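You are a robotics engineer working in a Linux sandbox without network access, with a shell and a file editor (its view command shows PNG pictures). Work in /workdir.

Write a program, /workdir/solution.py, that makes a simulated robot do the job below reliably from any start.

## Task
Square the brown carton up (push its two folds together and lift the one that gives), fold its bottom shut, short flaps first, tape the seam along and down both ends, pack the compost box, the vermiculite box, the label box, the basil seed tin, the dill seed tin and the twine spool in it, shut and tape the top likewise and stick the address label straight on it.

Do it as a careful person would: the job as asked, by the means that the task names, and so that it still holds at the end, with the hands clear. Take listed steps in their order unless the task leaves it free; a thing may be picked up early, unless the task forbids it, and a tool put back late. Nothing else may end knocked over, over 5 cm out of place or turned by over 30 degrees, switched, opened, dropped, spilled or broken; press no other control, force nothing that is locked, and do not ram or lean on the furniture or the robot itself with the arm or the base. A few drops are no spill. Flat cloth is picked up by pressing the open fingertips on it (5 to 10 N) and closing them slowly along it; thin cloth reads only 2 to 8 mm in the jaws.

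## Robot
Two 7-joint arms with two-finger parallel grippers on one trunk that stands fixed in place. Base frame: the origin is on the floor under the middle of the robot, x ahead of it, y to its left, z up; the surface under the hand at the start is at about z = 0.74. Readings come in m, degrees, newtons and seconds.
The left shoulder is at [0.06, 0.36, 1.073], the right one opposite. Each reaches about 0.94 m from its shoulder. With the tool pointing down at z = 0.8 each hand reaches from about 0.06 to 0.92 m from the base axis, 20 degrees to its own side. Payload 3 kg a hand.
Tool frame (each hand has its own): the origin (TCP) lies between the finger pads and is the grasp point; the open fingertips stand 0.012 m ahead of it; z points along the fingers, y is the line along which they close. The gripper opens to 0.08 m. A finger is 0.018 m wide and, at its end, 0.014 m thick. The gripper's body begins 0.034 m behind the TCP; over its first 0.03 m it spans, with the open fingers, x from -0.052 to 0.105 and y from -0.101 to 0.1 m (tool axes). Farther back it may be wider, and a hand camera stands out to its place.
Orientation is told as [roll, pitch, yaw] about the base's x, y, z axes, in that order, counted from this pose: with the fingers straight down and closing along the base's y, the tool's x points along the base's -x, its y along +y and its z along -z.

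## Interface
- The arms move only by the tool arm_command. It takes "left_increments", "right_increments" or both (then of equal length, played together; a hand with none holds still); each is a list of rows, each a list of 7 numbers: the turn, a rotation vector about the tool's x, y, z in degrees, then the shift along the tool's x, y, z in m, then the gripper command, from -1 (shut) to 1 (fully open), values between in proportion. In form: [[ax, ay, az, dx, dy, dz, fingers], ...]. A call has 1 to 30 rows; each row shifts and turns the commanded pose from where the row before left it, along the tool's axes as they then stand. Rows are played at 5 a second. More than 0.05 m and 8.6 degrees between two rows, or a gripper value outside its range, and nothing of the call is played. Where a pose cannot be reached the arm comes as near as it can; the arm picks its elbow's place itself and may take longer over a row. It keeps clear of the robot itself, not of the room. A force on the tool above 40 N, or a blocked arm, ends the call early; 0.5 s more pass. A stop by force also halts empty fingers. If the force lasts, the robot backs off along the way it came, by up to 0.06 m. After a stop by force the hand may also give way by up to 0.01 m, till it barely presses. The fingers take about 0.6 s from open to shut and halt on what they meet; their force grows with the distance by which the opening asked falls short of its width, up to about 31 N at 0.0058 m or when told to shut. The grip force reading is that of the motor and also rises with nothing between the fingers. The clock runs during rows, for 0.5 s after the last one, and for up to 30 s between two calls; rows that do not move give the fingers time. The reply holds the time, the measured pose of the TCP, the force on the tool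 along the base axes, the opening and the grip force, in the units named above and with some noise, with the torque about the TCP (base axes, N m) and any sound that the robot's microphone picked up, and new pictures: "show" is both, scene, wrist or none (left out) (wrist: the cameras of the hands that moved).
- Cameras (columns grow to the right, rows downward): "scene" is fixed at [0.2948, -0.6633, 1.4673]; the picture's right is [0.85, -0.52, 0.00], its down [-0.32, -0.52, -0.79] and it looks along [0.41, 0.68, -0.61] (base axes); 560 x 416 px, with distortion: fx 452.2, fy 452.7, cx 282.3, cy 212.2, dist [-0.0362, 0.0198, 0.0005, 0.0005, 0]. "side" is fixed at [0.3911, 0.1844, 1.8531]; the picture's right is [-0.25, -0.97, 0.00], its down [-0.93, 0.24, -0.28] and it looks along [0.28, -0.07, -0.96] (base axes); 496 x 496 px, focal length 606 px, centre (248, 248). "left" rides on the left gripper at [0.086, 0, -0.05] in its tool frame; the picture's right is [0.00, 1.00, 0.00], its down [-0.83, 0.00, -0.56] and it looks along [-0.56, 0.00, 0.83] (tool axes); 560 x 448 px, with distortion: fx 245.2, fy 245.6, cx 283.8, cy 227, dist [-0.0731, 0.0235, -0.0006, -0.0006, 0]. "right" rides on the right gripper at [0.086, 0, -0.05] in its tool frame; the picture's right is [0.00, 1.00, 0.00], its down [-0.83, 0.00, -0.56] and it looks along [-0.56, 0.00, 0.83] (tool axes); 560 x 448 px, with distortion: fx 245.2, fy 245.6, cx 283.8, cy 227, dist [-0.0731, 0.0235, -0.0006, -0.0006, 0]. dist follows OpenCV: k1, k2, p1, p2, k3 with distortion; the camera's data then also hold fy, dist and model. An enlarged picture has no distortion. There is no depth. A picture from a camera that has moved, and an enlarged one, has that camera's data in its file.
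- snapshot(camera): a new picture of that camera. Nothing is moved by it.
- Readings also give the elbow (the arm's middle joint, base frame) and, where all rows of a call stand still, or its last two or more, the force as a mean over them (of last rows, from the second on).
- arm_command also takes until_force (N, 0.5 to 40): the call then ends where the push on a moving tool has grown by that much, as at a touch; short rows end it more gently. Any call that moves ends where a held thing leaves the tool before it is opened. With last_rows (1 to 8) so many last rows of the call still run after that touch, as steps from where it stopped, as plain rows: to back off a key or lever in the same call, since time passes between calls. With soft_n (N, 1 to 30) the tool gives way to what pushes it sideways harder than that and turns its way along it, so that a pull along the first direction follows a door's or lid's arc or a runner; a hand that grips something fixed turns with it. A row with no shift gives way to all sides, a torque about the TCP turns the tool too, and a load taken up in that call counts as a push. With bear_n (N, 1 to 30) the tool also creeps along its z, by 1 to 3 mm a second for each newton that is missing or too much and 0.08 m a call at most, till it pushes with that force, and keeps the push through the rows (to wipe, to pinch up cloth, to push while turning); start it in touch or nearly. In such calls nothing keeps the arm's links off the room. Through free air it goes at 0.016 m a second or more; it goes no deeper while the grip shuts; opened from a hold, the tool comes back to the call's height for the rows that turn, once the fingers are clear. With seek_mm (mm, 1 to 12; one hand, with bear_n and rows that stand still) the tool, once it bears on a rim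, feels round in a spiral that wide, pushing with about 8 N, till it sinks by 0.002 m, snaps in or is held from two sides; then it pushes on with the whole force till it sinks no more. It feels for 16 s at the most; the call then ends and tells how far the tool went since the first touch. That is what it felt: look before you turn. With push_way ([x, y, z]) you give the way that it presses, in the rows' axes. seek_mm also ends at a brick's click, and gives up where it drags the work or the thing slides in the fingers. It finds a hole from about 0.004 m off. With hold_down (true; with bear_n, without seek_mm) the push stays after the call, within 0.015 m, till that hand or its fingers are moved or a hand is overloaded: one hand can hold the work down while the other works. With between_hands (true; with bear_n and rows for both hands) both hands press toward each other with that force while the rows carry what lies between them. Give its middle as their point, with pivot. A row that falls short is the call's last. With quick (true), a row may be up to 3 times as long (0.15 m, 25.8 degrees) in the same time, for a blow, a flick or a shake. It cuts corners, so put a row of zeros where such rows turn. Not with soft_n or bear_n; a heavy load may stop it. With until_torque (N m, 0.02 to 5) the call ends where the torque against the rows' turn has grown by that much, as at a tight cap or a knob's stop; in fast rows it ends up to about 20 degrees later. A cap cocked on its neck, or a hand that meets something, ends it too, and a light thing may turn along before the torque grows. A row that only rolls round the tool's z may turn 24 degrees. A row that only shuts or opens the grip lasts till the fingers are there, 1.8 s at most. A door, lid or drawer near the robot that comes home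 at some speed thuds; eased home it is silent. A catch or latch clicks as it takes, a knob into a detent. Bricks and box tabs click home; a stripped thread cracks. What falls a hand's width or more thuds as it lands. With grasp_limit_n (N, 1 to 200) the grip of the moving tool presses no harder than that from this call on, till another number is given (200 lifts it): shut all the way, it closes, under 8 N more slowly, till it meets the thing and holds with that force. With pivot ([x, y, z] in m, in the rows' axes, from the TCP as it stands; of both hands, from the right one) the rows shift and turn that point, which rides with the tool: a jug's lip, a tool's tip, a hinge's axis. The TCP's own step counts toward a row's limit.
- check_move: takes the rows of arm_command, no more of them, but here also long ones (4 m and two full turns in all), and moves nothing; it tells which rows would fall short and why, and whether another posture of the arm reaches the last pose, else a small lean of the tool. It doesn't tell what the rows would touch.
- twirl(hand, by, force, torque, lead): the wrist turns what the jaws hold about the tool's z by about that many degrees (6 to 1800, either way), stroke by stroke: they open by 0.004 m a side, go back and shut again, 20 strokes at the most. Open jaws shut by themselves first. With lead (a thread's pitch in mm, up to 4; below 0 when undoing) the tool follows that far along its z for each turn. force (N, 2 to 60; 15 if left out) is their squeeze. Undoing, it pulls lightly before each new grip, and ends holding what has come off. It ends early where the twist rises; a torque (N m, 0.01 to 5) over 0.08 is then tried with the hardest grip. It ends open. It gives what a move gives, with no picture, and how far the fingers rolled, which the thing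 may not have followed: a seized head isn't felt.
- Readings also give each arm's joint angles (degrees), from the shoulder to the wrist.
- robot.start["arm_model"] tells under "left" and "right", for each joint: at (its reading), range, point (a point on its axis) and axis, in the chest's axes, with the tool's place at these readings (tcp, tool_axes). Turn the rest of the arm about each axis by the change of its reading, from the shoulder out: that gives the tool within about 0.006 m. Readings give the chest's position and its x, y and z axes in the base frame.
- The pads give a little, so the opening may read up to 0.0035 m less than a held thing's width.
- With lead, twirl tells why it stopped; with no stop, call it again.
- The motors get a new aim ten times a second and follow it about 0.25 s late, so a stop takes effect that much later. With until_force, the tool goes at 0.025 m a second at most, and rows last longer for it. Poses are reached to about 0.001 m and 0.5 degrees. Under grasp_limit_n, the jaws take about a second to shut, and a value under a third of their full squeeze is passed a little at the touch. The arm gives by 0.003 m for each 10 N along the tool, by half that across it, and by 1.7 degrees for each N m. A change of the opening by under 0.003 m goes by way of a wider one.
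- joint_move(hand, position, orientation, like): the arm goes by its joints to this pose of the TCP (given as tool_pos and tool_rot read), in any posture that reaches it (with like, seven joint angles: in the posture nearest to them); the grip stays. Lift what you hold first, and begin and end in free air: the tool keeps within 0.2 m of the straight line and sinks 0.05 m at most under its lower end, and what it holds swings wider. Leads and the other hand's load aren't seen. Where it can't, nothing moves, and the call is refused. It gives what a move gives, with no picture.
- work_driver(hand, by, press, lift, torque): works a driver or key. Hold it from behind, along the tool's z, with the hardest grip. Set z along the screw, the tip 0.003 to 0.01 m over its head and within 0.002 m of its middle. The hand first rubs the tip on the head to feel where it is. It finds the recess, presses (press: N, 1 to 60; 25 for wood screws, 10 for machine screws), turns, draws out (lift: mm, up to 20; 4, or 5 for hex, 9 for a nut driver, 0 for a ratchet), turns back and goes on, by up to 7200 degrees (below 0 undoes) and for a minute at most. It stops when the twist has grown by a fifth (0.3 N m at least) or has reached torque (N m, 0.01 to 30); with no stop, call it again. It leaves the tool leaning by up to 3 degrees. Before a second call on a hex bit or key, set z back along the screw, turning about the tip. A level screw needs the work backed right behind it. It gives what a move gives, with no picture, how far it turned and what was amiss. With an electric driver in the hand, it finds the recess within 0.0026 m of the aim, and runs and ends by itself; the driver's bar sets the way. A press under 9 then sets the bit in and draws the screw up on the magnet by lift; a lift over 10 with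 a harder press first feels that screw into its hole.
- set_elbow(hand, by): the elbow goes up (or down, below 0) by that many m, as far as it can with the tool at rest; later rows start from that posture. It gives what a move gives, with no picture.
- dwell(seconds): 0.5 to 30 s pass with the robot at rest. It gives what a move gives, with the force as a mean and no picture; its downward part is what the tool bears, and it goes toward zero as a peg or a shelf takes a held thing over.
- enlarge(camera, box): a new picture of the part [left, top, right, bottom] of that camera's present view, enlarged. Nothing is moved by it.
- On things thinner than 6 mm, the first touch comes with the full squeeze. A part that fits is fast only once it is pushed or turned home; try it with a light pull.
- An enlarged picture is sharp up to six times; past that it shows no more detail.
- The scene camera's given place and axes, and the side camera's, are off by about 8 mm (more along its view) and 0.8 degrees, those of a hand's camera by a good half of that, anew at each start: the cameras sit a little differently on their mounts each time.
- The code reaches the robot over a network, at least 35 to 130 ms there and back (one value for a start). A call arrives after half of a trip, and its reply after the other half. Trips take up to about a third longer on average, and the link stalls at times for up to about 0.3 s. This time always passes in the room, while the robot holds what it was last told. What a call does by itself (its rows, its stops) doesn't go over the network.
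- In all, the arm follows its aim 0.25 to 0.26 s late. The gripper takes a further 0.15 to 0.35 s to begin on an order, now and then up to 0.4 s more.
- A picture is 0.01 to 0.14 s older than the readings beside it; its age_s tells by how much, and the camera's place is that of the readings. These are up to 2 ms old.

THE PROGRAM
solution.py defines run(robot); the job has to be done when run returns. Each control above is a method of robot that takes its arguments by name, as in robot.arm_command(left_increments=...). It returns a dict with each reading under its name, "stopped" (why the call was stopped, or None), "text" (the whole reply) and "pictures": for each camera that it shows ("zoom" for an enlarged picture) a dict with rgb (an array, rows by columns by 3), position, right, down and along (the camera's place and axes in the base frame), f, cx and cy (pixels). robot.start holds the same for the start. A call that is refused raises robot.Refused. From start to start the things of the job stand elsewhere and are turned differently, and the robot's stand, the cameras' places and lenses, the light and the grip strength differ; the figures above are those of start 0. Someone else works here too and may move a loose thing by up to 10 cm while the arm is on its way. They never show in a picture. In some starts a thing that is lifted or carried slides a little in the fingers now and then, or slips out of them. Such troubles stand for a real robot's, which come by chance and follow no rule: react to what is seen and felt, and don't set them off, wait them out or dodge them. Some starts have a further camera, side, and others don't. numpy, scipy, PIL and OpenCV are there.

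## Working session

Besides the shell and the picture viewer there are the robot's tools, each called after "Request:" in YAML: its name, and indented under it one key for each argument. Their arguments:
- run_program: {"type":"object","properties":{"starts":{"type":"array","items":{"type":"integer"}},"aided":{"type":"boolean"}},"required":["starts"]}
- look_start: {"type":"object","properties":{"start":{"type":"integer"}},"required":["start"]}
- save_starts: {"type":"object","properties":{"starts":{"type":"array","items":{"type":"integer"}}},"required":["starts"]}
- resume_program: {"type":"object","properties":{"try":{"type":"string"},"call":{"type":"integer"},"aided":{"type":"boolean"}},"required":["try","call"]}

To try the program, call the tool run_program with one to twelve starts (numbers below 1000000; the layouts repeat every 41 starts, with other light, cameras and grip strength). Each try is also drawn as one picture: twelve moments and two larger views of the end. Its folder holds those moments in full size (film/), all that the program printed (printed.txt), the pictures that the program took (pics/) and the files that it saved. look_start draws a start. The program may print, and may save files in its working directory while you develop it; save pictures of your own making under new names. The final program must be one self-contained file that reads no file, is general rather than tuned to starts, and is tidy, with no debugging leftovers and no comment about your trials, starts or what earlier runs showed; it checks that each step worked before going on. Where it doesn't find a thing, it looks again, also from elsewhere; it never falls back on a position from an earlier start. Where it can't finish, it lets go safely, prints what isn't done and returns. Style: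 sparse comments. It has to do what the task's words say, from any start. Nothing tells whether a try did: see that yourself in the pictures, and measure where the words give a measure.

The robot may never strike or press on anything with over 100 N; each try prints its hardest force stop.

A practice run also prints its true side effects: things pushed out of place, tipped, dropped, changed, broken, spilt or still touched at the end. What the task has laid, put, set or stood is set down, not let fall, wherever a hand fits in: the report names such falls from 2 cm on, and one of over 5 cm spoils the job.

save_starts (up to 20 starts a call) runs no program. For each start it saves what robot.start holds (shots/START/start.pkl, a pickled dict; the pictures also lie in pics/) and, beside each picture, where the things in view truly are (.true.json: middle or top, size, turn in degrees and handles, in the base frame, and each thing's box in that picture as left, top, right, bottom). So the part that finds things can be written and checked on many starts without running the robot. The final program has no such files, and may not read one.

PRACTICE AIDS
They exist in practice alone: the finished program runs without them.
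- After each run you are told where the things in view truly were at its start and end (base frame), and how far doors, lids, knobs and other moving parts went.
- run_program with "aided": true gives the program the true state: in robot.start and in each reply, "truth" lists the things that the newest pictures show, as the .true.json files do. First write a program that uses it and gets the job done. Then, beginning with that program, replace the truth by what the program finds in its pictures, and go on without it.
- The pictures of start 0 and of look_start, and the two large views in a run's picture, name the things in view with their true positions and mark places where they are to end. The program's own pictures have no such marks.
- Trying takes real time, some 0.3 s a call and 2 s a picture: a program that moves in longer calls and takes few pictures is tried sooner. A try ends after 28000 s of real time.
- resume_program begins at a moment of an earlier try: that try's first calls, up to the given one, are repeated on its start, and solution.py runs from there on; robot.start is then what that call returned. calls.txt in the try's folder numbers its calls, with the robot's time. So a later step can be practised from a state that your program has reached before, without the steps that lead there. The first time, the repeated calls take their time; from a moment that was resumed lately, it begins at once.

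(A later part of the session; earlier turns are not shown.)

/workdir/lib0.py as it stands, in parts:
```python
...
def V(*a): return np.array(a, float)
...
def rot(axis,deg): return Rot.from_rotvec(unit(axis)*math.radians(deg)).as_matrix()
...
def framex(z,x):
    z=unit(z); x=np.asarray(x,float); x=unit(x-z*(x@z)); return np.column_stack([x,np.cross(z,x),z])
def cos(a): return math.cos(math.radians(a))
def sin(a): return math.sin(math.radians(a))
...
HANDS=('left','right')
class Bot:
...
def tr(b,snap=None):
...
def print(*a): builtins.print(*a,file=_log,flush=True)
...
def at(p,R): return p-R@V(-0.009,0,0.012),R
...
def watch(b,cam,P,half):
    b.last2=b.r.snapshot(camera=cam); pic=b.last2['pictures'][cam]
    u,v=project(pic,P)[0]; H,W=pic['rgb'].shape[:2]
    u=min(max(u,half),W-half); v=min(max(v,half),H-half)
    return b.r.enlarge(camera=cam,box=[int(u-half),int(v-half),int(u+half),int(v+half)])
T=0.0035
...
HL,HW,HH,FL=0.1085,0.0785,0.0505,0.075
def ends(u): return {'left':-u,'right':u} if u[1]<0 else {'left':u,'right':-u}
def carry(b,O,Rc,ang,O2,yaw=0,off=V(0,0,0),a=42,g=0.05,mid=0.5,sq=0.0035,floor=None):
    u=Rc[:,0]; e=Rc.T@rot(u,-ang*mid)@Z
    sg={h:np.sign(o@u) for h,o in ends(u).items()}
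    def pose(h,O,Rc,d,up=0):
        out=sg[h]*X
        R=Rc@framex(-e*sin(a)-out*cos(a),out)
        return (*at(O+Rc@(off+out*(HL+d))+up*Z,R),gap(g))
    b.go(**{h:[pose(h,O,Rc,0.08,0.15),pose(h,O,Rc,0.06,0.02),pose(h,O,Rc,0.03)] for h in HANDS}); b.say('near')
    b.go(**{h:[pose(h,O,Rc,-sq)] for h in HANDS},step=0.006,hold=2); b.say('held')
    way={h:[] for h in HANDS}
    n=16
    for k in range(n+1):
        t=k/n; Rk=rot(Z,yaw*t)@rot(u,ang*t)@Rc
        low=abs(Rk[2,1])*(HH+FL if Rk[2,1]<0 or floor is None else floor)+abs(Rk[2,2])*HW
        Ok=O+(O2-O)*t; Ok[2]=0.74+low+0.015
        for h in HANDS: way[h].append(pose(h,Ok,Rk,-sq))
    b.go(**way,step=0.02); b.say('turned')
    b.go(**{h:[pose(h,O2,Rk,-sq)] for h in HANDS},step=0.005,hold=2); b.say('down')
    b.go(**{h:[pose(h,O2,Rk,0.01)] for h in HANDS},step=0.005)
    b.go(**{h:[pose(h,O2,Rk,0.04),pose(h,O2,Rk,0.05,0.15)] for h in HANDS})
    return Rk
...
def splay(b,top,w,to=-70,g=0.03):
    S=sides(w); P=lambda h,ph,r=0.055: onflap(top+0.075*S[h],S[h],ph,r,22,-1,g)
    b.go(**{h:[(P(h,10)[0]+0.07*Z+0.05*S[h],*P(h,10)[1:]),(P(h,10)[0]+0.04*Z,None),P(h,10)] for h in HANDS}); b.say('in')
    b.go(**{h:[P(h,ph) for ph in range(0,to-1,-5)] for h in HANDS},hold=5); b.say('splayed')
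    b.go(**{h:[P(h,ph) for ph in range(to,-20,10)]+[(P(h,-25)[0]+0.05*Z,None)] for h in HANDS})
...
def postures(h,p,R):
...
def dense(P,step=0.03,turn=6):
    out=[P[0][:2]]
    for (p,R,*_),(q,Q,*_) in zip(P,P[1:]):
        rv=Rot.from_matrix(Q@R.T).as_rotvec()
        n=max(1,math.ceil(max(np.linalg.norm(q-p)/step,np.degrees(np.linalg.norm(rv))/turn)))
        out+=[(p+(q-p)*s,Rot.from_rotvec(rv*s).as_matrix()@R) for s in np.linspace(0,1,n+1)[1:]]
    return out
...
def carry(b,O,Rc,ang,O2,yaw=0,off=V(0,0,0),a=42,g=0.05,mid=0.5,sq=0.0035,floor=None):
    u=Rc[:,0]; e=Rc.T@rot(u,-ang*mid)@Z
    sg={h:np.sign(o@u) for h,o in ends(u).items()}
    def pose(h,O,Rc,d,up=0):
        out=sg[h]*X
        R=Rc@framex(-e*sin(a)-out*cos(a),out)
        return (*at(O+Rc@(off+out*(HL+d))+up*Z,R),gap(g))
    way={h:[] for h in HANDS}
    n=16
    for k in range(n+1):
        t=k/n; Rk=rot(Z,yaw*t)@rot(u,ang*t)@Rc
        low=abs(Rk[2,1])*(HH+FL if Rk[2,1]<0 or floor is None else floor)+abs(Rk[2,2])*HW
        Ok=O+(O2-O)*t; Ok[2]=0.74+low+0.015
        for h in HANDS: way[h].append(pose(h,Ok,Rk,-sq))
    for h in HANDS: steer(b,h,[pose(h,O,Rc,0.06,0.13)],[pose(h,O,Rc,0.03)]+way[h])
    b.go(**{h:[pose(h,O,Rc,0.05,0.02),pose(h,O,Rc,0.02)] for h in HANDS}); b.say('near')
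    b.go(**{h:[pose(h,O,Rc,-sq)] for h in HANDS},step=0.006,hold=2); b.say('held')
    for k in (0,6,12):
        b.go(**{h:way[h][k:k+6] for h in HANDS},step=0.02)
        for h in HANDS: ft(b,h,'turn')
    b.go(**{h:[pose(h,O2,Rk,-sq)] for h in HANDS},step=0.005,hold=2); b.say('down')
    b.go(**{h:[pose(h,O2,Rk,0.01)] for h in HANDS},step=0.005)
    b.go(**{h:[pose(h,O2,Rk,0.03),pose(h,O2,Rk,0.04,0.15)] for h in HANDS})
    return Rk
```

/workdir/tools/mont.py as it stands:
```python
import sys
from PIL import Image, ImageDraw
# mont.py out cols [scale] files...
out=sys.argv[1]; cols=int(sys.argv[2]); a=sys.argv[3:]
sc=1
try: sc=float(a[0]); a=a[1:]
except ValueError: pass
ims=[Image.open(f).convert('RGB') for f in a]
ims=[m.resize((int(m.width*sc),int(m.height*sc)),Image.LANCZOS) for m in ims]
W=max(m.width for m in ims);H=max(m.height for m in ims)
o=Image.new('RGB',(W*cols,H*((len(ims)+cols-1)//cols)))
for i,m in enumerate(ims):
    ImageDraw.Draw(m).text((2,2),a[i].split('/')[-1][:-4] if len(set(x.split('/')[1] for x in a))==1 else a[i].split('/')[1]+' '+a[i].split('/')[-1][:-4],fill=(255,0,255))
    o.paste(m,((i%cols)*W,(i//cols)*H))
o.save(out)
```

Request:
resume_program:
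  try: "runs/033_start0"
  call: 158
  aided: true

```text
start 0: the program crashed; ended at 377 s after 15 calls; force stops 0; side effects: none; picture: runs/034_start0/film.png
truly, at the start (base frame, m): brown carton middle [0.634, 0.004, 0.742], turned -86.0 degrees; compost box middle [0.635, 0.193, 0.76], turned 109.0 degrees; brown carton inside top [0.589, 0.001, 0.818], turned -86.0 degrees; vermiculite box middle [0.852, 0.389, 0.758], turned -154.0 degrees; label box middle [0.634, 0.453, 0.75], turned -50.0 degrees; basil seed tin middle [0.6, 0.285, 0.752], turned -125.0 degrees; dill seed tin middle [0.766, 0.424, 0.752], turned 13.0 degrees; twine spool middle [0.725, 0.318, 0.76], turned -132.0 degrees; address label middle [0.89, -0.315, 0.815], turned -108.0 degrees; brown carton back wall middle [0.644, -0.146, 0.751], turned to 178.0 degrees (shut 90.0, open 0.0); brown carton back bottom flap middle [0.555, -0.151, 0.751], turned to 0.0 degrees (shut 90.0, open 0.0); brown carton right wall middle [0.646, -0.176, 0.744], turned to 2.0 degrees (shut 90.0, open 0.0); brown carton right bottom flap middle [0.561, -0.181, 0.744], turned to -0.0 degrees (shut 90.0, open 0.0); brown carton back top flap middle [0.732, -0.14, 0.751], turned to 0.0 degrees (shut 90.0, open 0.0); brown carton right top flap middle [0.73, -0.17, 0.744], turned to -0.0 degrees (shut 90.0, open 0.0); brown carton front bottom flap middle [0.545, -0.002, 0.742], turned to 0.0 degrees (shut 90.0, open 0.0)
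truly, at the end (base frame, m): brown carton middle [0.4, -0.046, 0.866], turned -55.0 degrees; compost box middle [0.632, 0.201, 0.76], turned 101.0 degrees; brown carton inside top [0.462, -0.002, 0.911], turned -55.0 degrees; vermiculite box middle [0.852, 0.389, 0.758], turned -154.0 degrees; label box middle [0.634, 0.453, 0.75], turned -50.0 degrees; basil seed tin middle [0.6, 0.285, 0.752], turned -125.0 degrees; dill seed tin middle [0.766, 0.424, 0.752], turned 13.0 degrees; twine spool middle [0.725, 0.318, 0.76], turned -132.0 degrees; address label middle [0.89, -0.315, 0.815], turned -108.0 degrees; brown carton left bottom flap middle [0.423, 0.054, 0.913], turned to 89.7 degrees (shut 90.0, open 0.0); brown carton left wall middle [0.401, 0.085, 0.866], turned to 89.8 degrees (shut 90.0, open 0.0); brown carton back bottom flap middle [0.494, 0.02, 0.918], turned to 89.4 degrees (shut 90.0, open 0.0); brown carton front bottom flap middle [0.431, -0.024, 0.918], turned to 89.3 degrees (shut 90.0, open 0.0); brown carton back wall middle [0.526, 0.042, 0.866], turned to 90.2 degrees (shut 90.0, open 0.0); brown carton left top flap middle [0.401, 0.085, 0.782], turned to -0.0 degrees (shut 90.0, open 0.0); red tape gun middle [0.584, -0.427, 0.769], turned -95.0 degrees
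truly, parts that move: brown carton back wall turns from 90 (shut) to 0 (open) degrees: 178 at the start, 90.2 to 178 on the way, 90.2 at the end; brown carton back bottom flap turns from 90 (shut) to 0 (open) degrees: 0 at the start, 0 to 89.5 on the way, 89.4 at the end; brown carton right wall turns from 90 (shut) to 0 (open) degrees: 2 at the start, 2 to 89.8 on the way, 89.8 at the end; brown carton right bottom flap turns from 90 (shut) to 0 (open) degrees: -0 at the start, -0 to 89.7 on the way, 89.7 at the end; brown carton back top flap turns from 90 (shut) to 0 (open) degrees: 0 at the start, 0 to 0 on the way, 0 at the end; brown carton right top flap turns from 90 (shut) to 0 (open) degrees: -0 at the start, -0 to -0 on the way, 0 at the end; brown carton front bottom flap turns from 90 (shut) to 0 (open) degrees: 0 at the start, 0 to 89.3 on the way, 89.3 at the end; brown carton left bottom flap turns from 90 (shut) to 0 (open) degrees: 89.7 at the start, 89.7 to 89.7 on the way, 89.7 at the end
Traceback (most recent call last):
  File "solution.py", line 320, in run
    Rc=carry(b,O,Rc,90,O2,yaw=-25,off=V(0,-.025,.03),a=55,g=.03,mid=.8); tr(b,'side')
  File "solution.py", line 295, in carry
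    for h in HANDS: steer(b,h,[pose(h,O,Rc,0.06,0.13)],[pose(h,O,Rc,0.03)]+way[h])
                    ~~~~~^^^^^^^^^^^^^^^^^^^^^^^^^^^^^^^^^^^^^^^^^^^^^^^^^^^^^^^^^
  File "solution.py", line 277, in steer
    if k==n-1 or np.abs(Q[k+1]-at).max()>40:
                        ~^^^^^
TypeError: 'NoneType' object is not subscriptable
```

```bash
cd /workdir; d=$(ls -d runs/*|tail -1); cat $d/log.txt; tail -2 $d/calls.txt; python3 tools/mont.py tmp/a.png 2 $(ls $d/pics/*zoom.png | tail -2)
```

```text
up t 356.8 [0.438, -0.021, 1.173] F [-0.2, 0.6, -4.1] T [0.11, 0.1, -0.04] gap 0.0218 30.9 q [108, -56, -57, 148, -114, 48, 75]
   steer right [83, -13, -74, 122, -38, 74, -60] margin 25 58 365.2
down t 368.9 [0.571, -0.385, 0.775] F [0.8, 0.3, -4.5] T [0.25, 0.08, 0.0] gap 0.0218 30.8 q [49, 40, -43, 131, 5, 26, -78]
   steer left [-99, 48, 101, 155, 35, 55, -42] margin 28 28 376.7
172 375.1 s joint_move
173 376.7 s joint_move
```

View /workdir/tmp/a.png

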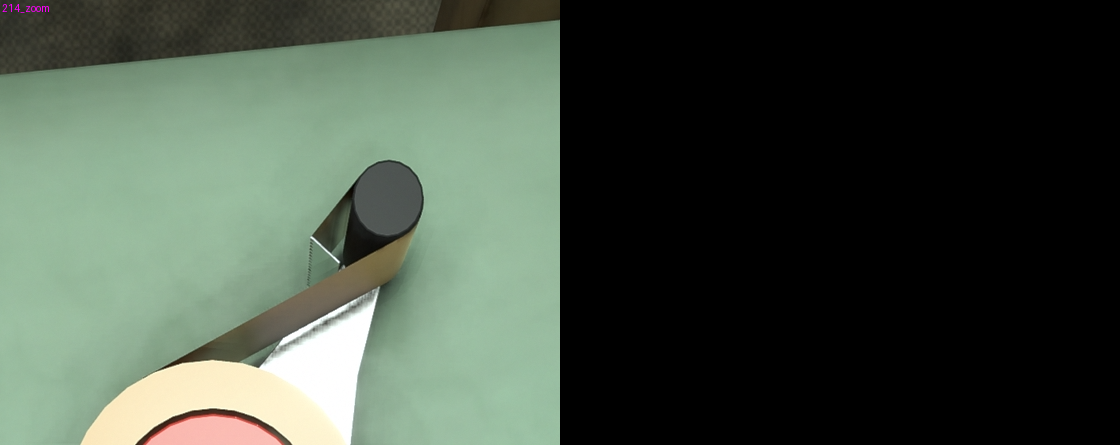

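```bash
cd /workdir; cat > tmp/x.py <<'E'
import sys,time; sys.path.insert(0,'/workdir/tools')
from kin import *
np.set_printoptions(linewidth=200,suppress=True)
O=V(0.462,-0.002,0.866); u=V(cos(-55),sin(-55),0)
for a,mid in ((55,.8),(48,.8),(48,.6),(65,.6)):
  e=rot(u,-90*mid)@Z; R=framex(-e*sin(a)-u*cos(a),u); p=O+u*(HL+.06)+.15*Z+.03*np.cross(u,-Z)
  print(a,mid,R[:,2],[round(x) for x in sorted(postures('right',p,R)[1])[-1:]],[round(x) for x in sorted(postures('right',p-.13*Z,R)[1])[-1:]])
  P0=(V(.571,-.385,1.02),framex(-Z*cos(25)-Y*sin(25),-Y))
  print([round(max(postures('right',*w)[1],default=-1)) for w in dense([P0,(p,R)])])
E
python3 tmp/x.py
```

```text
55 0.8 [-0.96715843  0.02299592 -0.2531319 ] [] []
[70, 77, 83, 80, 74, 68, 62, 56, 49, 42, 35, 26, 17, 3, -1]
48 0.8 [-0.96275187  0.14273152 -0.22964438] [5] []
[70, 76, 83, 81, 75, 70, 64, 59, 53, 47, 41, 35, 28, 21, 14, 5]
48 0.6 [-0.87628551  0.20327592 -0.43680957] [28] [30]
[70, 76, 82, 81, 77, 72, 66, 61, 56, 51, 45, 40, 34, 28]
65 0.6 [-0.84302123 -0.07436818 -0.53271435] [17] [24]
[70, 76, 82, 81, 76, 70, 65, 58, 52, 45, 37, 28, 17]
```

```bash
cd /workdir; cat > tmp/x.py <<'E'
import sys,time,itertools; sys.path.insert(0,'/workdir/tools')
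from kin import *
np.set_printoptions(linewidth=200,suppress=True)
def best(h,p,R):
    q,m=postures(h,p,R); k=(np.abs(q[:,4])<115)&(np.abs(q[:,1])<75)
    return m[k].max() if k.any() else -1
def score(O,y0,y1,z0,z1,mid,a,sgn,offs):
    ms=[]
    for h,sg in (('left',-1),('right',1)):
        for t,d,up in ((0,.05,.1),(0,0,0),(.5,0,.03),(1,0,0),(1,.03,.1)):
            yw=y0+(y1-y0)*t; u=V(cos(yw),sin(yw),0); e=rot(u,sgn*90*(t-mid))@Z
            R=framex(-e*sin(a)-sg*u*cos(a),sg*u)
            ms.append(best(h,*at(V(O[0],O[1],z0+(z1-z0)*t+up)+sg*u*(HL+d)+offs*(e*V(1,1,0)),R)))
    return min(ms)
for x in (.36,.42,.48,.54):
  for y in (.05,-.03,-.11):
    hd=math.degrees(math.atan2(y+.36,x-.06)); yt=hd+85-180; O=V(x,y)
    r1=max((score(O,yt,ym,.89,.85,mid,a,1,.03),ym,mid,a) for ym in (-90,-75,round(yt)) for mid in (.5,.65,.8) for a in (45,55,65))
    r2=max((score(O,ym,yt,.86,.805,mid,a,1,.03),ym,mid,a) for ym in (-90,-75,round(yt)) for mid in (.5,.65,.8) for a in (44,50))
    r3=max((score(O,-90,-90,.86,.805,mid,a,1,.03),mid,a) for mid in (.5,.65,.8) for a in (44,50))
    r0=max((score(O,-90,yt,.83,.88,mid,a,-1,.03),mid,a) for mid in (.2,.35,.5) for a in (45,55,65))
    print(x,y,round(yt),'up',np.round(r0,2),'t1',np.round(r1,2),'t2',np.round(r2,2),'t2 straight',np.round(r3,2))
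E
python3 tmp/x.py
```

```text
0.36 0.05 -41 up [-1.   0.5 65. ] t1 [ -1.  -41.    0.8  65. ] t2 [ -1.  -41.    0.8  50. ] t2 straight [-1.   0.8 50. ]
0.36 -0.03 -47 up [-1.   0.5 65. ] t1 [  6.  -47.    0.8  65. ] t2 [  6.65 -90.     0.65  50.  ] t2 straight [-1.   0.8 50. ]
0.36 -0.11 -55 up [-1.   0.5 65. ] t1 [ 21.7  -55.     0.65  65.  ] t2 [  3.69 -90.     0.65  50.  ] t2 straight [-1.   0.8 50. ]
0.42 0.05 -46 up [ 1.84  0.2  45.  ] t1 [  0.47 -46.     0.5   65.  ] t2 [  1.63 -90.     0.5   50.  ] t2 straight [ 0.9  0.8 44. ]
0.42 -0.03 -52 up [ 8.35  0.2  65.  ] t1 [ 14.44 -52.     0.5   65.  ] t2 [  2.36 -90.     0.5   50.  ] t2 straight [ 2.67  0.8  44.  ]
0.42 -0.11 -60 up [ 9.96  0.2  65.  ] t1 [ 27.76 -60.     0.8   65.  ] t2 [ -1.  -60.    0.8  50. ] t2 straight [-1.   0.8 50. ]
0.48 0.05 -51 up [-1.   0.5 65. ] t1 [ -1.  -51.    0.8  65. ] t2 [ -1.  -51.    0.8  50. ] t2 straight [10.   0.8 44. ]
0.48 -0.03 -57 up [13.65  0.2  45.  ] t1 [ 21.45 -57.     0.5   65.  ] t2 [ -1.  -57.    0.8  50. ] t2 straight [11.58  0.8  44.  ]
0.48 -0.11 -64 up [17.83  0.2  65.  ] t1 [ 33.53 -64.     0.5   65.  ] t2 [ -1.  -64.    0.8  50. ] t2 straight [ 6.66  0.8  44.  ]
0.54 0.05 -54 up [-1.   0.5 65. ] t1 [ -1.  -54.    0.8  65. ] t2 [ -1.  -54.    0.8  50. ] t2 straight [43.   0.8 50. ]
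0.54 -0.03 -60 up [-1.   0.5 65. ] t1 [ -1.  -60.    0.8  65. ] t2 [ -1.  -60.    0.8  50. ] t2 straight [43.   0.8 50. ]
0.54 -0.11 -67 up [ 7.38  0.2  45.  ] t1 [  8.52 -67.     0.5   65.  ] t2 [ -1.  -67.    0.8  50. ] t2 straight [43.   0.8 50. ]
```

```bash
cd /workdir; cat > tmp/x.py <<'E'
import sys,time,itertools; sys.path.insert(0,'/workdir/tools')
from kin import *
np.set_printoptions(linewidth=200,suppress=True)
def best(h,p,R):
    q,m=postures(h,p,R); k=(np.abs(q[:,4])<125)&(np.abs(q[:,1])<75)
    return m[k].max() if k.any() else -1
def score(h,O,y0,y1,z0,z1,mid,a,sgn):
    ms=[]; sg=-1 if h=='left' else 1
    for t,d,up in ((0,.03,.06),(0,0,0),(.5,0,.03),(1,0,0),(1,.02,.06)):
        yw=y0+(y1-y0)*t; u=V(cos(yw),sin(yw),0); e=rot(u,sgn*90*(t-mid))@Z; e0=rot(u,sgn*90*(t-.5))@Z
        R=framex(-e*sin(a)-sg*u*cos(a),sg*u)
        ms.append(best(h,*at(V(O[0],O[1],z0+(z1-z0)*t+up)+sg*u*(HL+d)+.05*e0,R)))
    return round(min(ms))
def both(O,y0,y1,z0,z1,sgn,opts):
    r=[max((score(h,O,y0,y1,z0,z1,mid,a,sgn),mid,a) for mid,a in opts) for h in HANDS]
    return min(x[0] for x in r),y0,y1,r
o1=[(m,a) for m in (.35,.5,.65,.8) for a in (35,50,70)]
o2=[(m,a) for m in (.35,.5,.65,.8) for a in (35,50)]+[(.35,70),(.5,70)]
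o0=[(m,a) for m in (.2,.35,.5,.65) for a in (35,50)]+[(.2,70),(.35,70),(.5,70)]
for x in (.38,.44,.5,.56):
  for y in (.05,-.03,-.11):
    hd=math.degrees(math.atan2(y+.36,x-.06)); yt=round(hd+85-180); O=V(x,y)
    print(x,y,'up',both(O,-90,yt,.82,.866,-1,o0)[0::3],'t1',max(both(O,yt,ym,.866,.82,1,o1) for ym in (-90,-75,yt)),'t2',max(both(O,ym,yt,.82,.795,1,o2) for ym in (-90,-75,yt)))
E
python3 tmp/x.py
```

```text
0.38 0.05 up (-1, [(16, 0.2, 70), (-1, 0.65, 50)]) t1 (11, -43, -75, [(11, 0.8, 70), (25, 0.8, 35)]) t2 (19, -75, -43, [(19, 0.35, 70), (55, 0.8, 50)])
0.38 -0.03 up (18, [(19, 0.2, 70), (18, 0.2, 35)]) t1 (21, -49, -75, [(22, 0.65, 70), (21, 0.65, 50)]) t2 (21, -90, -49, [(21, 0.5, 70), (51, 0.8, 35)])
0.38 -0.11 up (14, [(33, 0.35, 70), (14, 0.5, 35)]) t1 (34, -57, -57, [(34, 0.5, 70), (40, 0.8, 35)]) t2 (37, -90, -57, [(37, 0.5, 70), (41, 0.8, 35)])
0.44 0.05 up (15, [(15, 0.2, 50), (15, 0.2, 35)]) t1 (20, -48, -75, [(20, 0.8, 70), (27, 0.35, 35)]) t2 (14, -48, -48, [(14, 0.35, 70), (34, 0.5, 35)])
0.44 -0.03 up (18, [(32, 0.2, 50), (18, 0.2, 50)]) t1 (30, -54, -75, [(30, 0.65, 70), (36, 0.8, 35)]) t2 (27, -54, -54, [(27, 0.35, 70), (43, 0.65, 35)])
0.44 -0.11 up (21, [(39, 0.35, 70), (21, 0.35, 50)]) t1 (38, -62, -62, [(38, 0.35, 70), (49, 0.8, 35)]) t2 (39, -62, -62, [(39, 0.35, 70), (47, 0.8, 35)])
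0.5 0.05 up (-1, [(30, 0.2, 35), (-1, 0.65, 50)]) t1 (18, -52, -52, [(18, 0.8, 70), (25, 0.35, 50)]) t2 (21, -52, -52, [(21, 0.5, 70), (22, 0.35, 35)])
0.5 -0.03 up (25, [(37, 0.2, 50), (25, 0.35, 35)]) t1 (31, -58, -58, [(31, 0.8, 70), (37, 0.5, 35)]) t2 (32, -58, -58, [(32, 0.5, 70), (34, 0.5, 35)])
0.5 -0.11 up (32, [(49, 0.2, 70), (32, 0.2, 35)]) t1 (43, -65, -65, [(44, 0.8, 70), (43, 0.65, 35)]) t2 (46, -75, -65, [(46, 0.5, 70), (46, 0.8, 35)])
0.56 0.05 up (-1, [(46, 0.2, 35), (-1, 0.65, 50)]) t1 (5, -56, -56, [(37, 0.5, 70), (5, 0.35, 35)]) t2 (39, -90, -56, [(39, 0.5, 70), (48, 0.65, 50)])
0.56 -0.03 up (27, [(50, 0.2, 70), (27, 0.65, 35)]) t1 (27, -62, -75, [(45, 0.8, 70), (27, 0.35, 50)]) t2 (44, -90, -62, [(44, 0.5, 70), (50, 0.65, 50)])
0.56 -0.11 up (26, [(53, 0.2, 50), (26, 0.35, 35)]) t1 (35, -68, -68, [(55, 0.65, 70), (35, 0.5, 35)]) t2 (45, -90, -68, [(45, 0.35, 70), (50, 0.65, 50)])
```

```bash
cd /workdir
python3 - <<'E'
s=open('lib0.py').read()
i=s.rindex("def carry(")
t=s[i:].replace("a=42,g=0.05,mid=0.5,","tilt=None,g=0.02,").replace("u=Rc[:,0]; e=Rc.T@rot(u,-ang*mid)@Z","u=Rc[:,0]; E={h:Rc.T@rot(u,-ang*tilt[h][0])@Z for h in HANDS}").replace("out=sg[h]*X\n","out=sg[h]*X; e=E[h]; a=tilt[h][1]\n").replace("0.06,0.13)","0.04,0.1)").replace("0.05,0.02)","0.03,0.02)").replace("0.04,0.15)","0.03,0.12)")
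open('lib0.py','w').write(s[:i]+t)
E
sed -n 166,173p runs/034_start0/calls.txt; cat > exp.py <<'E'
def run(robot):
    b=Bot(robot)
    O=V(0.462,-0.002,0.866); u=V(cos(-55),sin(-55),0)
    Rc=np.column_stack([u,-Z,np.cross(u,-Z)])
    O2=V(.46,-.04,.74+HW); tilt={'left':(.5,70),'right':(.6,45)}
    Rc=carry(b,O,Rc,90,O2,off=V(0,-.025,.053),tilt=tilt); tr(b,'side')
    O3=V(.46,-.04,.74+.0545)
    Rc=carry(b,O2,Rc,90,O3,off=V(0,.015,.053),tilt=tilt,floor=.0545); T=tr(b,'side')
    print(T['brown carton inside'])
    u,v,w=Rc.T
    splay(b,O3+0.051*Z,w,to=-135,g=0.03); tr(b,'side'); watch(b,'scene',O3,90)
E
cat lib0.py exp.py > solution.py
```

```text
166 367.4 s arm_command
167 368.9 s arm_command
168 370.8 s arm_command
169 373.0 s arm_command
170 373.1 s snapshot
171 373.3 s enlarge
172 375.1 s joint_move
173 376.7 s joint_move
```

Request:
resume_program:
  try: "runs/034_start0"
  call: 170
  aided: true

```text
start 0: the program ran to its end; ended at 434 s after 36 calls; force stops 0; side effects: none; picture: runs/035_start0/film.png
truly, at the start (base frame, m): brown carton middle [0.634, 0.004, 0.742], turned -86.0 degrees; compost box middle [0.635, 0.193, 0.76], turned 109.0 degrees; brown carton inside top [0.589, 0.001, 0.818], turned -86.0 degrees; vermiculite box middle [0.852, 0.389, 0.758], turned -154.0 degrees; label box middle [0.634, 0.453, 0.75], turned -50.0 degrees; basil seed tin middle [0.6, 0.285, 0.752], turned -125.0 degrees; dill seed tin middle [0.766, 0.424, 0.752], turned 13.0 degrees; twine spool middle [0.725, 0.318, 0.76], turned -132.0 degrees; address label middle [0.89, -0.315, 0.815], turned -108.0 degrees; brown carton back wall middle [0.644, -0.146, 0.751], turned to 178.0 degrees (shut 90.0, open 0.0); brown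 carton back bottom flap middle [0.555, -0.151, 0.751], turned to 0.0 degrees (shut 90.0, open 0.0); brown carton right wall middle [0.646, -0.176, 0.744], turned to 2.0 degrees (shut 90.0, open 0.0); brown carton right bottom flap middle [0.561, -0.181, 0.744], turned to -0.0 degrees (shut 90.0, open 0.0); brown carton back top flap middle [0.732, -0.14, 0.751], turned to 0.0 degrees (shut 90.0, open 0.0); brown carton right top flap middle [0.73, -0.17, 0.744], turned to -0.0 degrees (shut 90.0, open 0.0); brown carton front bottom flap middle [0.545, -0.002, 0.742], turned to 0.0 degrees (shut 90.0, open 0.0)
truly, at the end (base frame, m): brown carton middle [0.522, 0.005, 0.794], turned -55.0 degrees; compost box middle [0.632, 0.201, 0.76], turned 101.0 degrees; brown carton inside top [0.46, -0.039, 0.749], turned -55.0 degrees; vermiculite box middle [0.852, 0.389, 0.758], turned -154.0 degrees; label box middle [0.634, 0.453, 0.75], turned -50.0 degrees; basil seed tin middle [0.6, 0.285, 0.752], turned -125.0 degrees; dill seed tin middle [0.766, 0.424, 0.752], turned 13.0 degrees; twine spool middle [0.725, 0.318, 0.76], turned -132.0 degrees; address label middle [0.89, -0.315, 0.815], turned -108.0 degrees; brown carton front top flap middle [0.552, 0.026, 0.855], turned to -74.2 degrees (shut 90.0, open 0.0); brown carton back top flap middle [0.367, -0.106, 0.853], turned to -75.5 degrees (shut 90.0, open 0.0); brown carton right top flap middle [0.521, -0.127, 0.878], turned to 0.0 degrees (shut 90.0, open 0.0); brown carton left top flap middle [0.398, 0.048, 0.878], turned to -0.0 degrees (shut 90.0, open 0.0); brown carton back wall middle [0.397, -0.084, 0.793], turned to 90.3 degrees (shut 90.0, open 0.0); brown carton right wall middle [0.521, -0.127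, 0.793], turned to 89.7 degrees (shut 90.0, open 0.0); brown carton left wall middle [0.398, 0.048, 0.793], turned to 89.7 degrees (shut 90.0, open 0.0)
truly, parts that move: brown carton back wall turns from 90 (shut) to 0 (open) degrees: 178 at the start, 90.2 to 178 on the way, 90.3 at the end; brown carton back bottom flap turns from 90 (shut) to 0 (open) degrees: 0 at the start, 0 to 89.5 on the way, 89.3 at the end; brown carton right wall turns from 90 (shut) to 0 (open) degrees: 2 at the start, 2 to 89.8 on the way, 89.7 at the end; brown carton right bottom flap turns from 90 (shut) to 0 (open) degrees: -0 at the start, -0 to 89.7 on the way, 89.7 at the end; brown carton back top flap turns from 90 (shut) to 0 (open) degrees: 0 at the start, -136 to 1.1 on the way, -75.5 at the end; brown carton right top flap turns from 90 (shut) to 0 (open) degrees: -0 at the start, -0 to -0 on the way, 0 at the end; brown carton front bottom flap turns from 90 (shut) to 0 (open) degrees: 0 at the start, 0 to 89.3 on the way, 89.3 at the end; brown carton left bottom flap turns from 90 (shut) to 0 (open) degrees: 89.7 at the start, 89.7 to 89.7 on the way, 89.7 at the end
```

```bash
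cd /workdir; d=$(ls -d runs/*|tail -1); cat $d/log.txt; tail -2 $d/calls.txt; python3 tools/mont.py tmp/a.png 2 $(ls $d/pics/*zoom.png | tail -1) $(ls $d/pics/*side.png | tail -1)
```

```text
   steer left [-91, 41, 103, 148, 10, 52, -34] margin 39 30 376.0
   steer right [6, 57, 15, 53, 26, 126, -76] margin 19 19 381.2
near t 382.7 | l [0.43, 0.146, 0.896] F[0.1, -0.8, 1.1] g0.0202 | r [0.588, -0.087, 0.893] F[0.3, -0.4, 0.2] g0.0198
held t 384.5 | l [0.442, 0.13, 0.896] F[-5.6, 8.6, -0.3] g0.0203 | r [0.578, -0.072, 0.892] F[6.1, -9.2, -0.1] g0.0201
turn t 386.4 [0.423, 0.105, 0.956] F [-5.6, 7.2, -0.4] T [0.08, 0.01, -0.04] gap 0.0203 0.0 q [-85, 25, 112, 154, 2, 25, -27]
turn t 386.4 [0.562, -0.096, 0.951] F [5.2, -8.1, 0.3] T [0.0, 0.01, 0.09] gap 0.0201 0.3 q [1, 33, 18, 96, 27, 89, -104]
turn t 388.3 [0.393, 0.072, 0.95] F [-4.3, 7.8, 0.0] T [0.04, 0.07, -0.01] gap 0.0203 0.3 q [-117, 12, 154, 157, -57, 17, 31]
turn t 388.3 [0.535, -0.128, 0.944] F [4.6, -6.8, -0.8] T [-0.03, -0.02, 0.03] gap 0.0201 0.4 q [-8, 15, 22, 124, 44, 63, -142]
turn t 389.9 [0.366, 0.04, 0.892] F [-6.1, 8.0, 0.5] T [0.0, 0.05, 0.06] gap 0.0203 0.7 q [-101, -2, 156, 151, -89, 41, 72]
turn t 389.9 [0.51, -0.157, 0.889] F [5.6, -8.1, 0.0] T [-0.1, -0.03, 0.06] gap 0.0204 0.2 q [-14, 15, 24, 138, 72, 52, -189]
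down t 391.6 | l [0.366, 0.04, 0.878] F[-4.6, 7.1, 1.1] g0.0201 | r [0.51, -0.157, 0.874] F[4.6, -7.4, -0.4] g0.02
   truth C[0.458, -0.041, 0.742] yaw-55.0 tilt0 bbf=89.4 btf=1.1 bw=90.3 lw=89.7 rbf=89.7 rtf=0.0 rw=89.7
   steer left [-77, 68, 93, 152, -28, 45, -1] margin 18 31 397.7
   steer right [-6, 46, 24, 76, 18, 117, -82] margin 34 40 405.0
near t 406.4 | l [0.396, 0.088, 0.876] F[-1.1, 0.7, -0.2] g0.0201 | r [0.557, -0.148, 0.873] F[0.3, 0.7, -0.5] g0.0199
held t 408.4 | l [0.408, 0.07, 0.877] F[-5.8, 6.7, 0.5] g0.0201 | r [0.545, -0.132, 0.873] F[5.0, -8.2, 0.9] g0.0201
turn t 410.3 [0.385, 0.053, 0.911] F [-4.0, 7.3, -0.3] T [0.0, 0.14, -0.02] gap 0.0201 0.5 q [-59, 38, 86, 154, -46, 19, 13]
turn t 410.3 [0.524, -0.148, 0.906] F [5.6, -6.9, -0.9] T [0.05, -0.03, 0.12] gap 0.0199 0.2 q [-13, 31, 28, 109, 21, 81, -108]
turn t 412.1 [0.358, 0.034, 0.885] F [-5.0, 7.4, -0.7] T [-0.04, 0.1, 0.03] gap 0.0201 0.3 q [-50, -11, 93, 156, -56, 2, 43]
turn t 412.1 [0.499, -0.166, 0.882] F [4.7, -8.3, 0.0] T [-0.02, -0.03, 0.05] gap 0.0202 0.7 q [-24, 19, 36, 132, 41, 54, -148]
turn t 413.8 [0.344, 0.025, 0.829] F [-4.8, 8.7, 0.4] T [-0.01, 0.11, 0.1] gap 0.0201 0.2 q [-43, -48, 107, 152, -49, 4, 61]
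turn t 413.8 [0.486, -0.173, 0.827] F [4.8, -7.4, -0.2] T [-0.08, 0.0, 0.0] gap 0.02 0.3 q [-34, 27, 42, 140, 68, 40, -196]
down t 415.4 | l [0.343, 0.024, 0.816] F[-4.4, 6.7, 1.5] g0.0201 | r [0.487, -0.173, 0.812] F[3.9, -8.1, 0.5] g0.02
   truth C[0.522, 0.004, 0.794] yaw-55.0 tilt91 btf=1.1 bw=90.2 ftf=0.6 ltf=-0.0 lw=89.8 rtf=0.0 rw=89.8
{'name': 'brown carton inside', 'top': [0.46, -0.039, 0.749], 'size': [0.198, 0.138], 'yaw': -55.0}
in t 422.5 | l [0.502, -0.011, 0.916] F[-0.3, 0.2, 0.2] g0.0303 | r [0.42, -0.07, 0.915] F[0.0, -0.6, 1.1] g0.0298
splayed t 430.4 | l [0.56, 0.03, 0.823] F[0.8, 2.0, 5.2] g0.0302 | r [0.361, -0.11, 0.822] F[-1.1, -0.5, 4.7] g0.0298
   truth C[0.522, 0.005, 0.794] yaw-55.0 tilt90 btf=-75.5 bw=90.3 fbf=89.3 ftf=-74.2 ltf=-0.0 lw=89.7 rtf=0.0 rw=89.7
205 434.1 s snapshot
206 434.3 s enlarge
```

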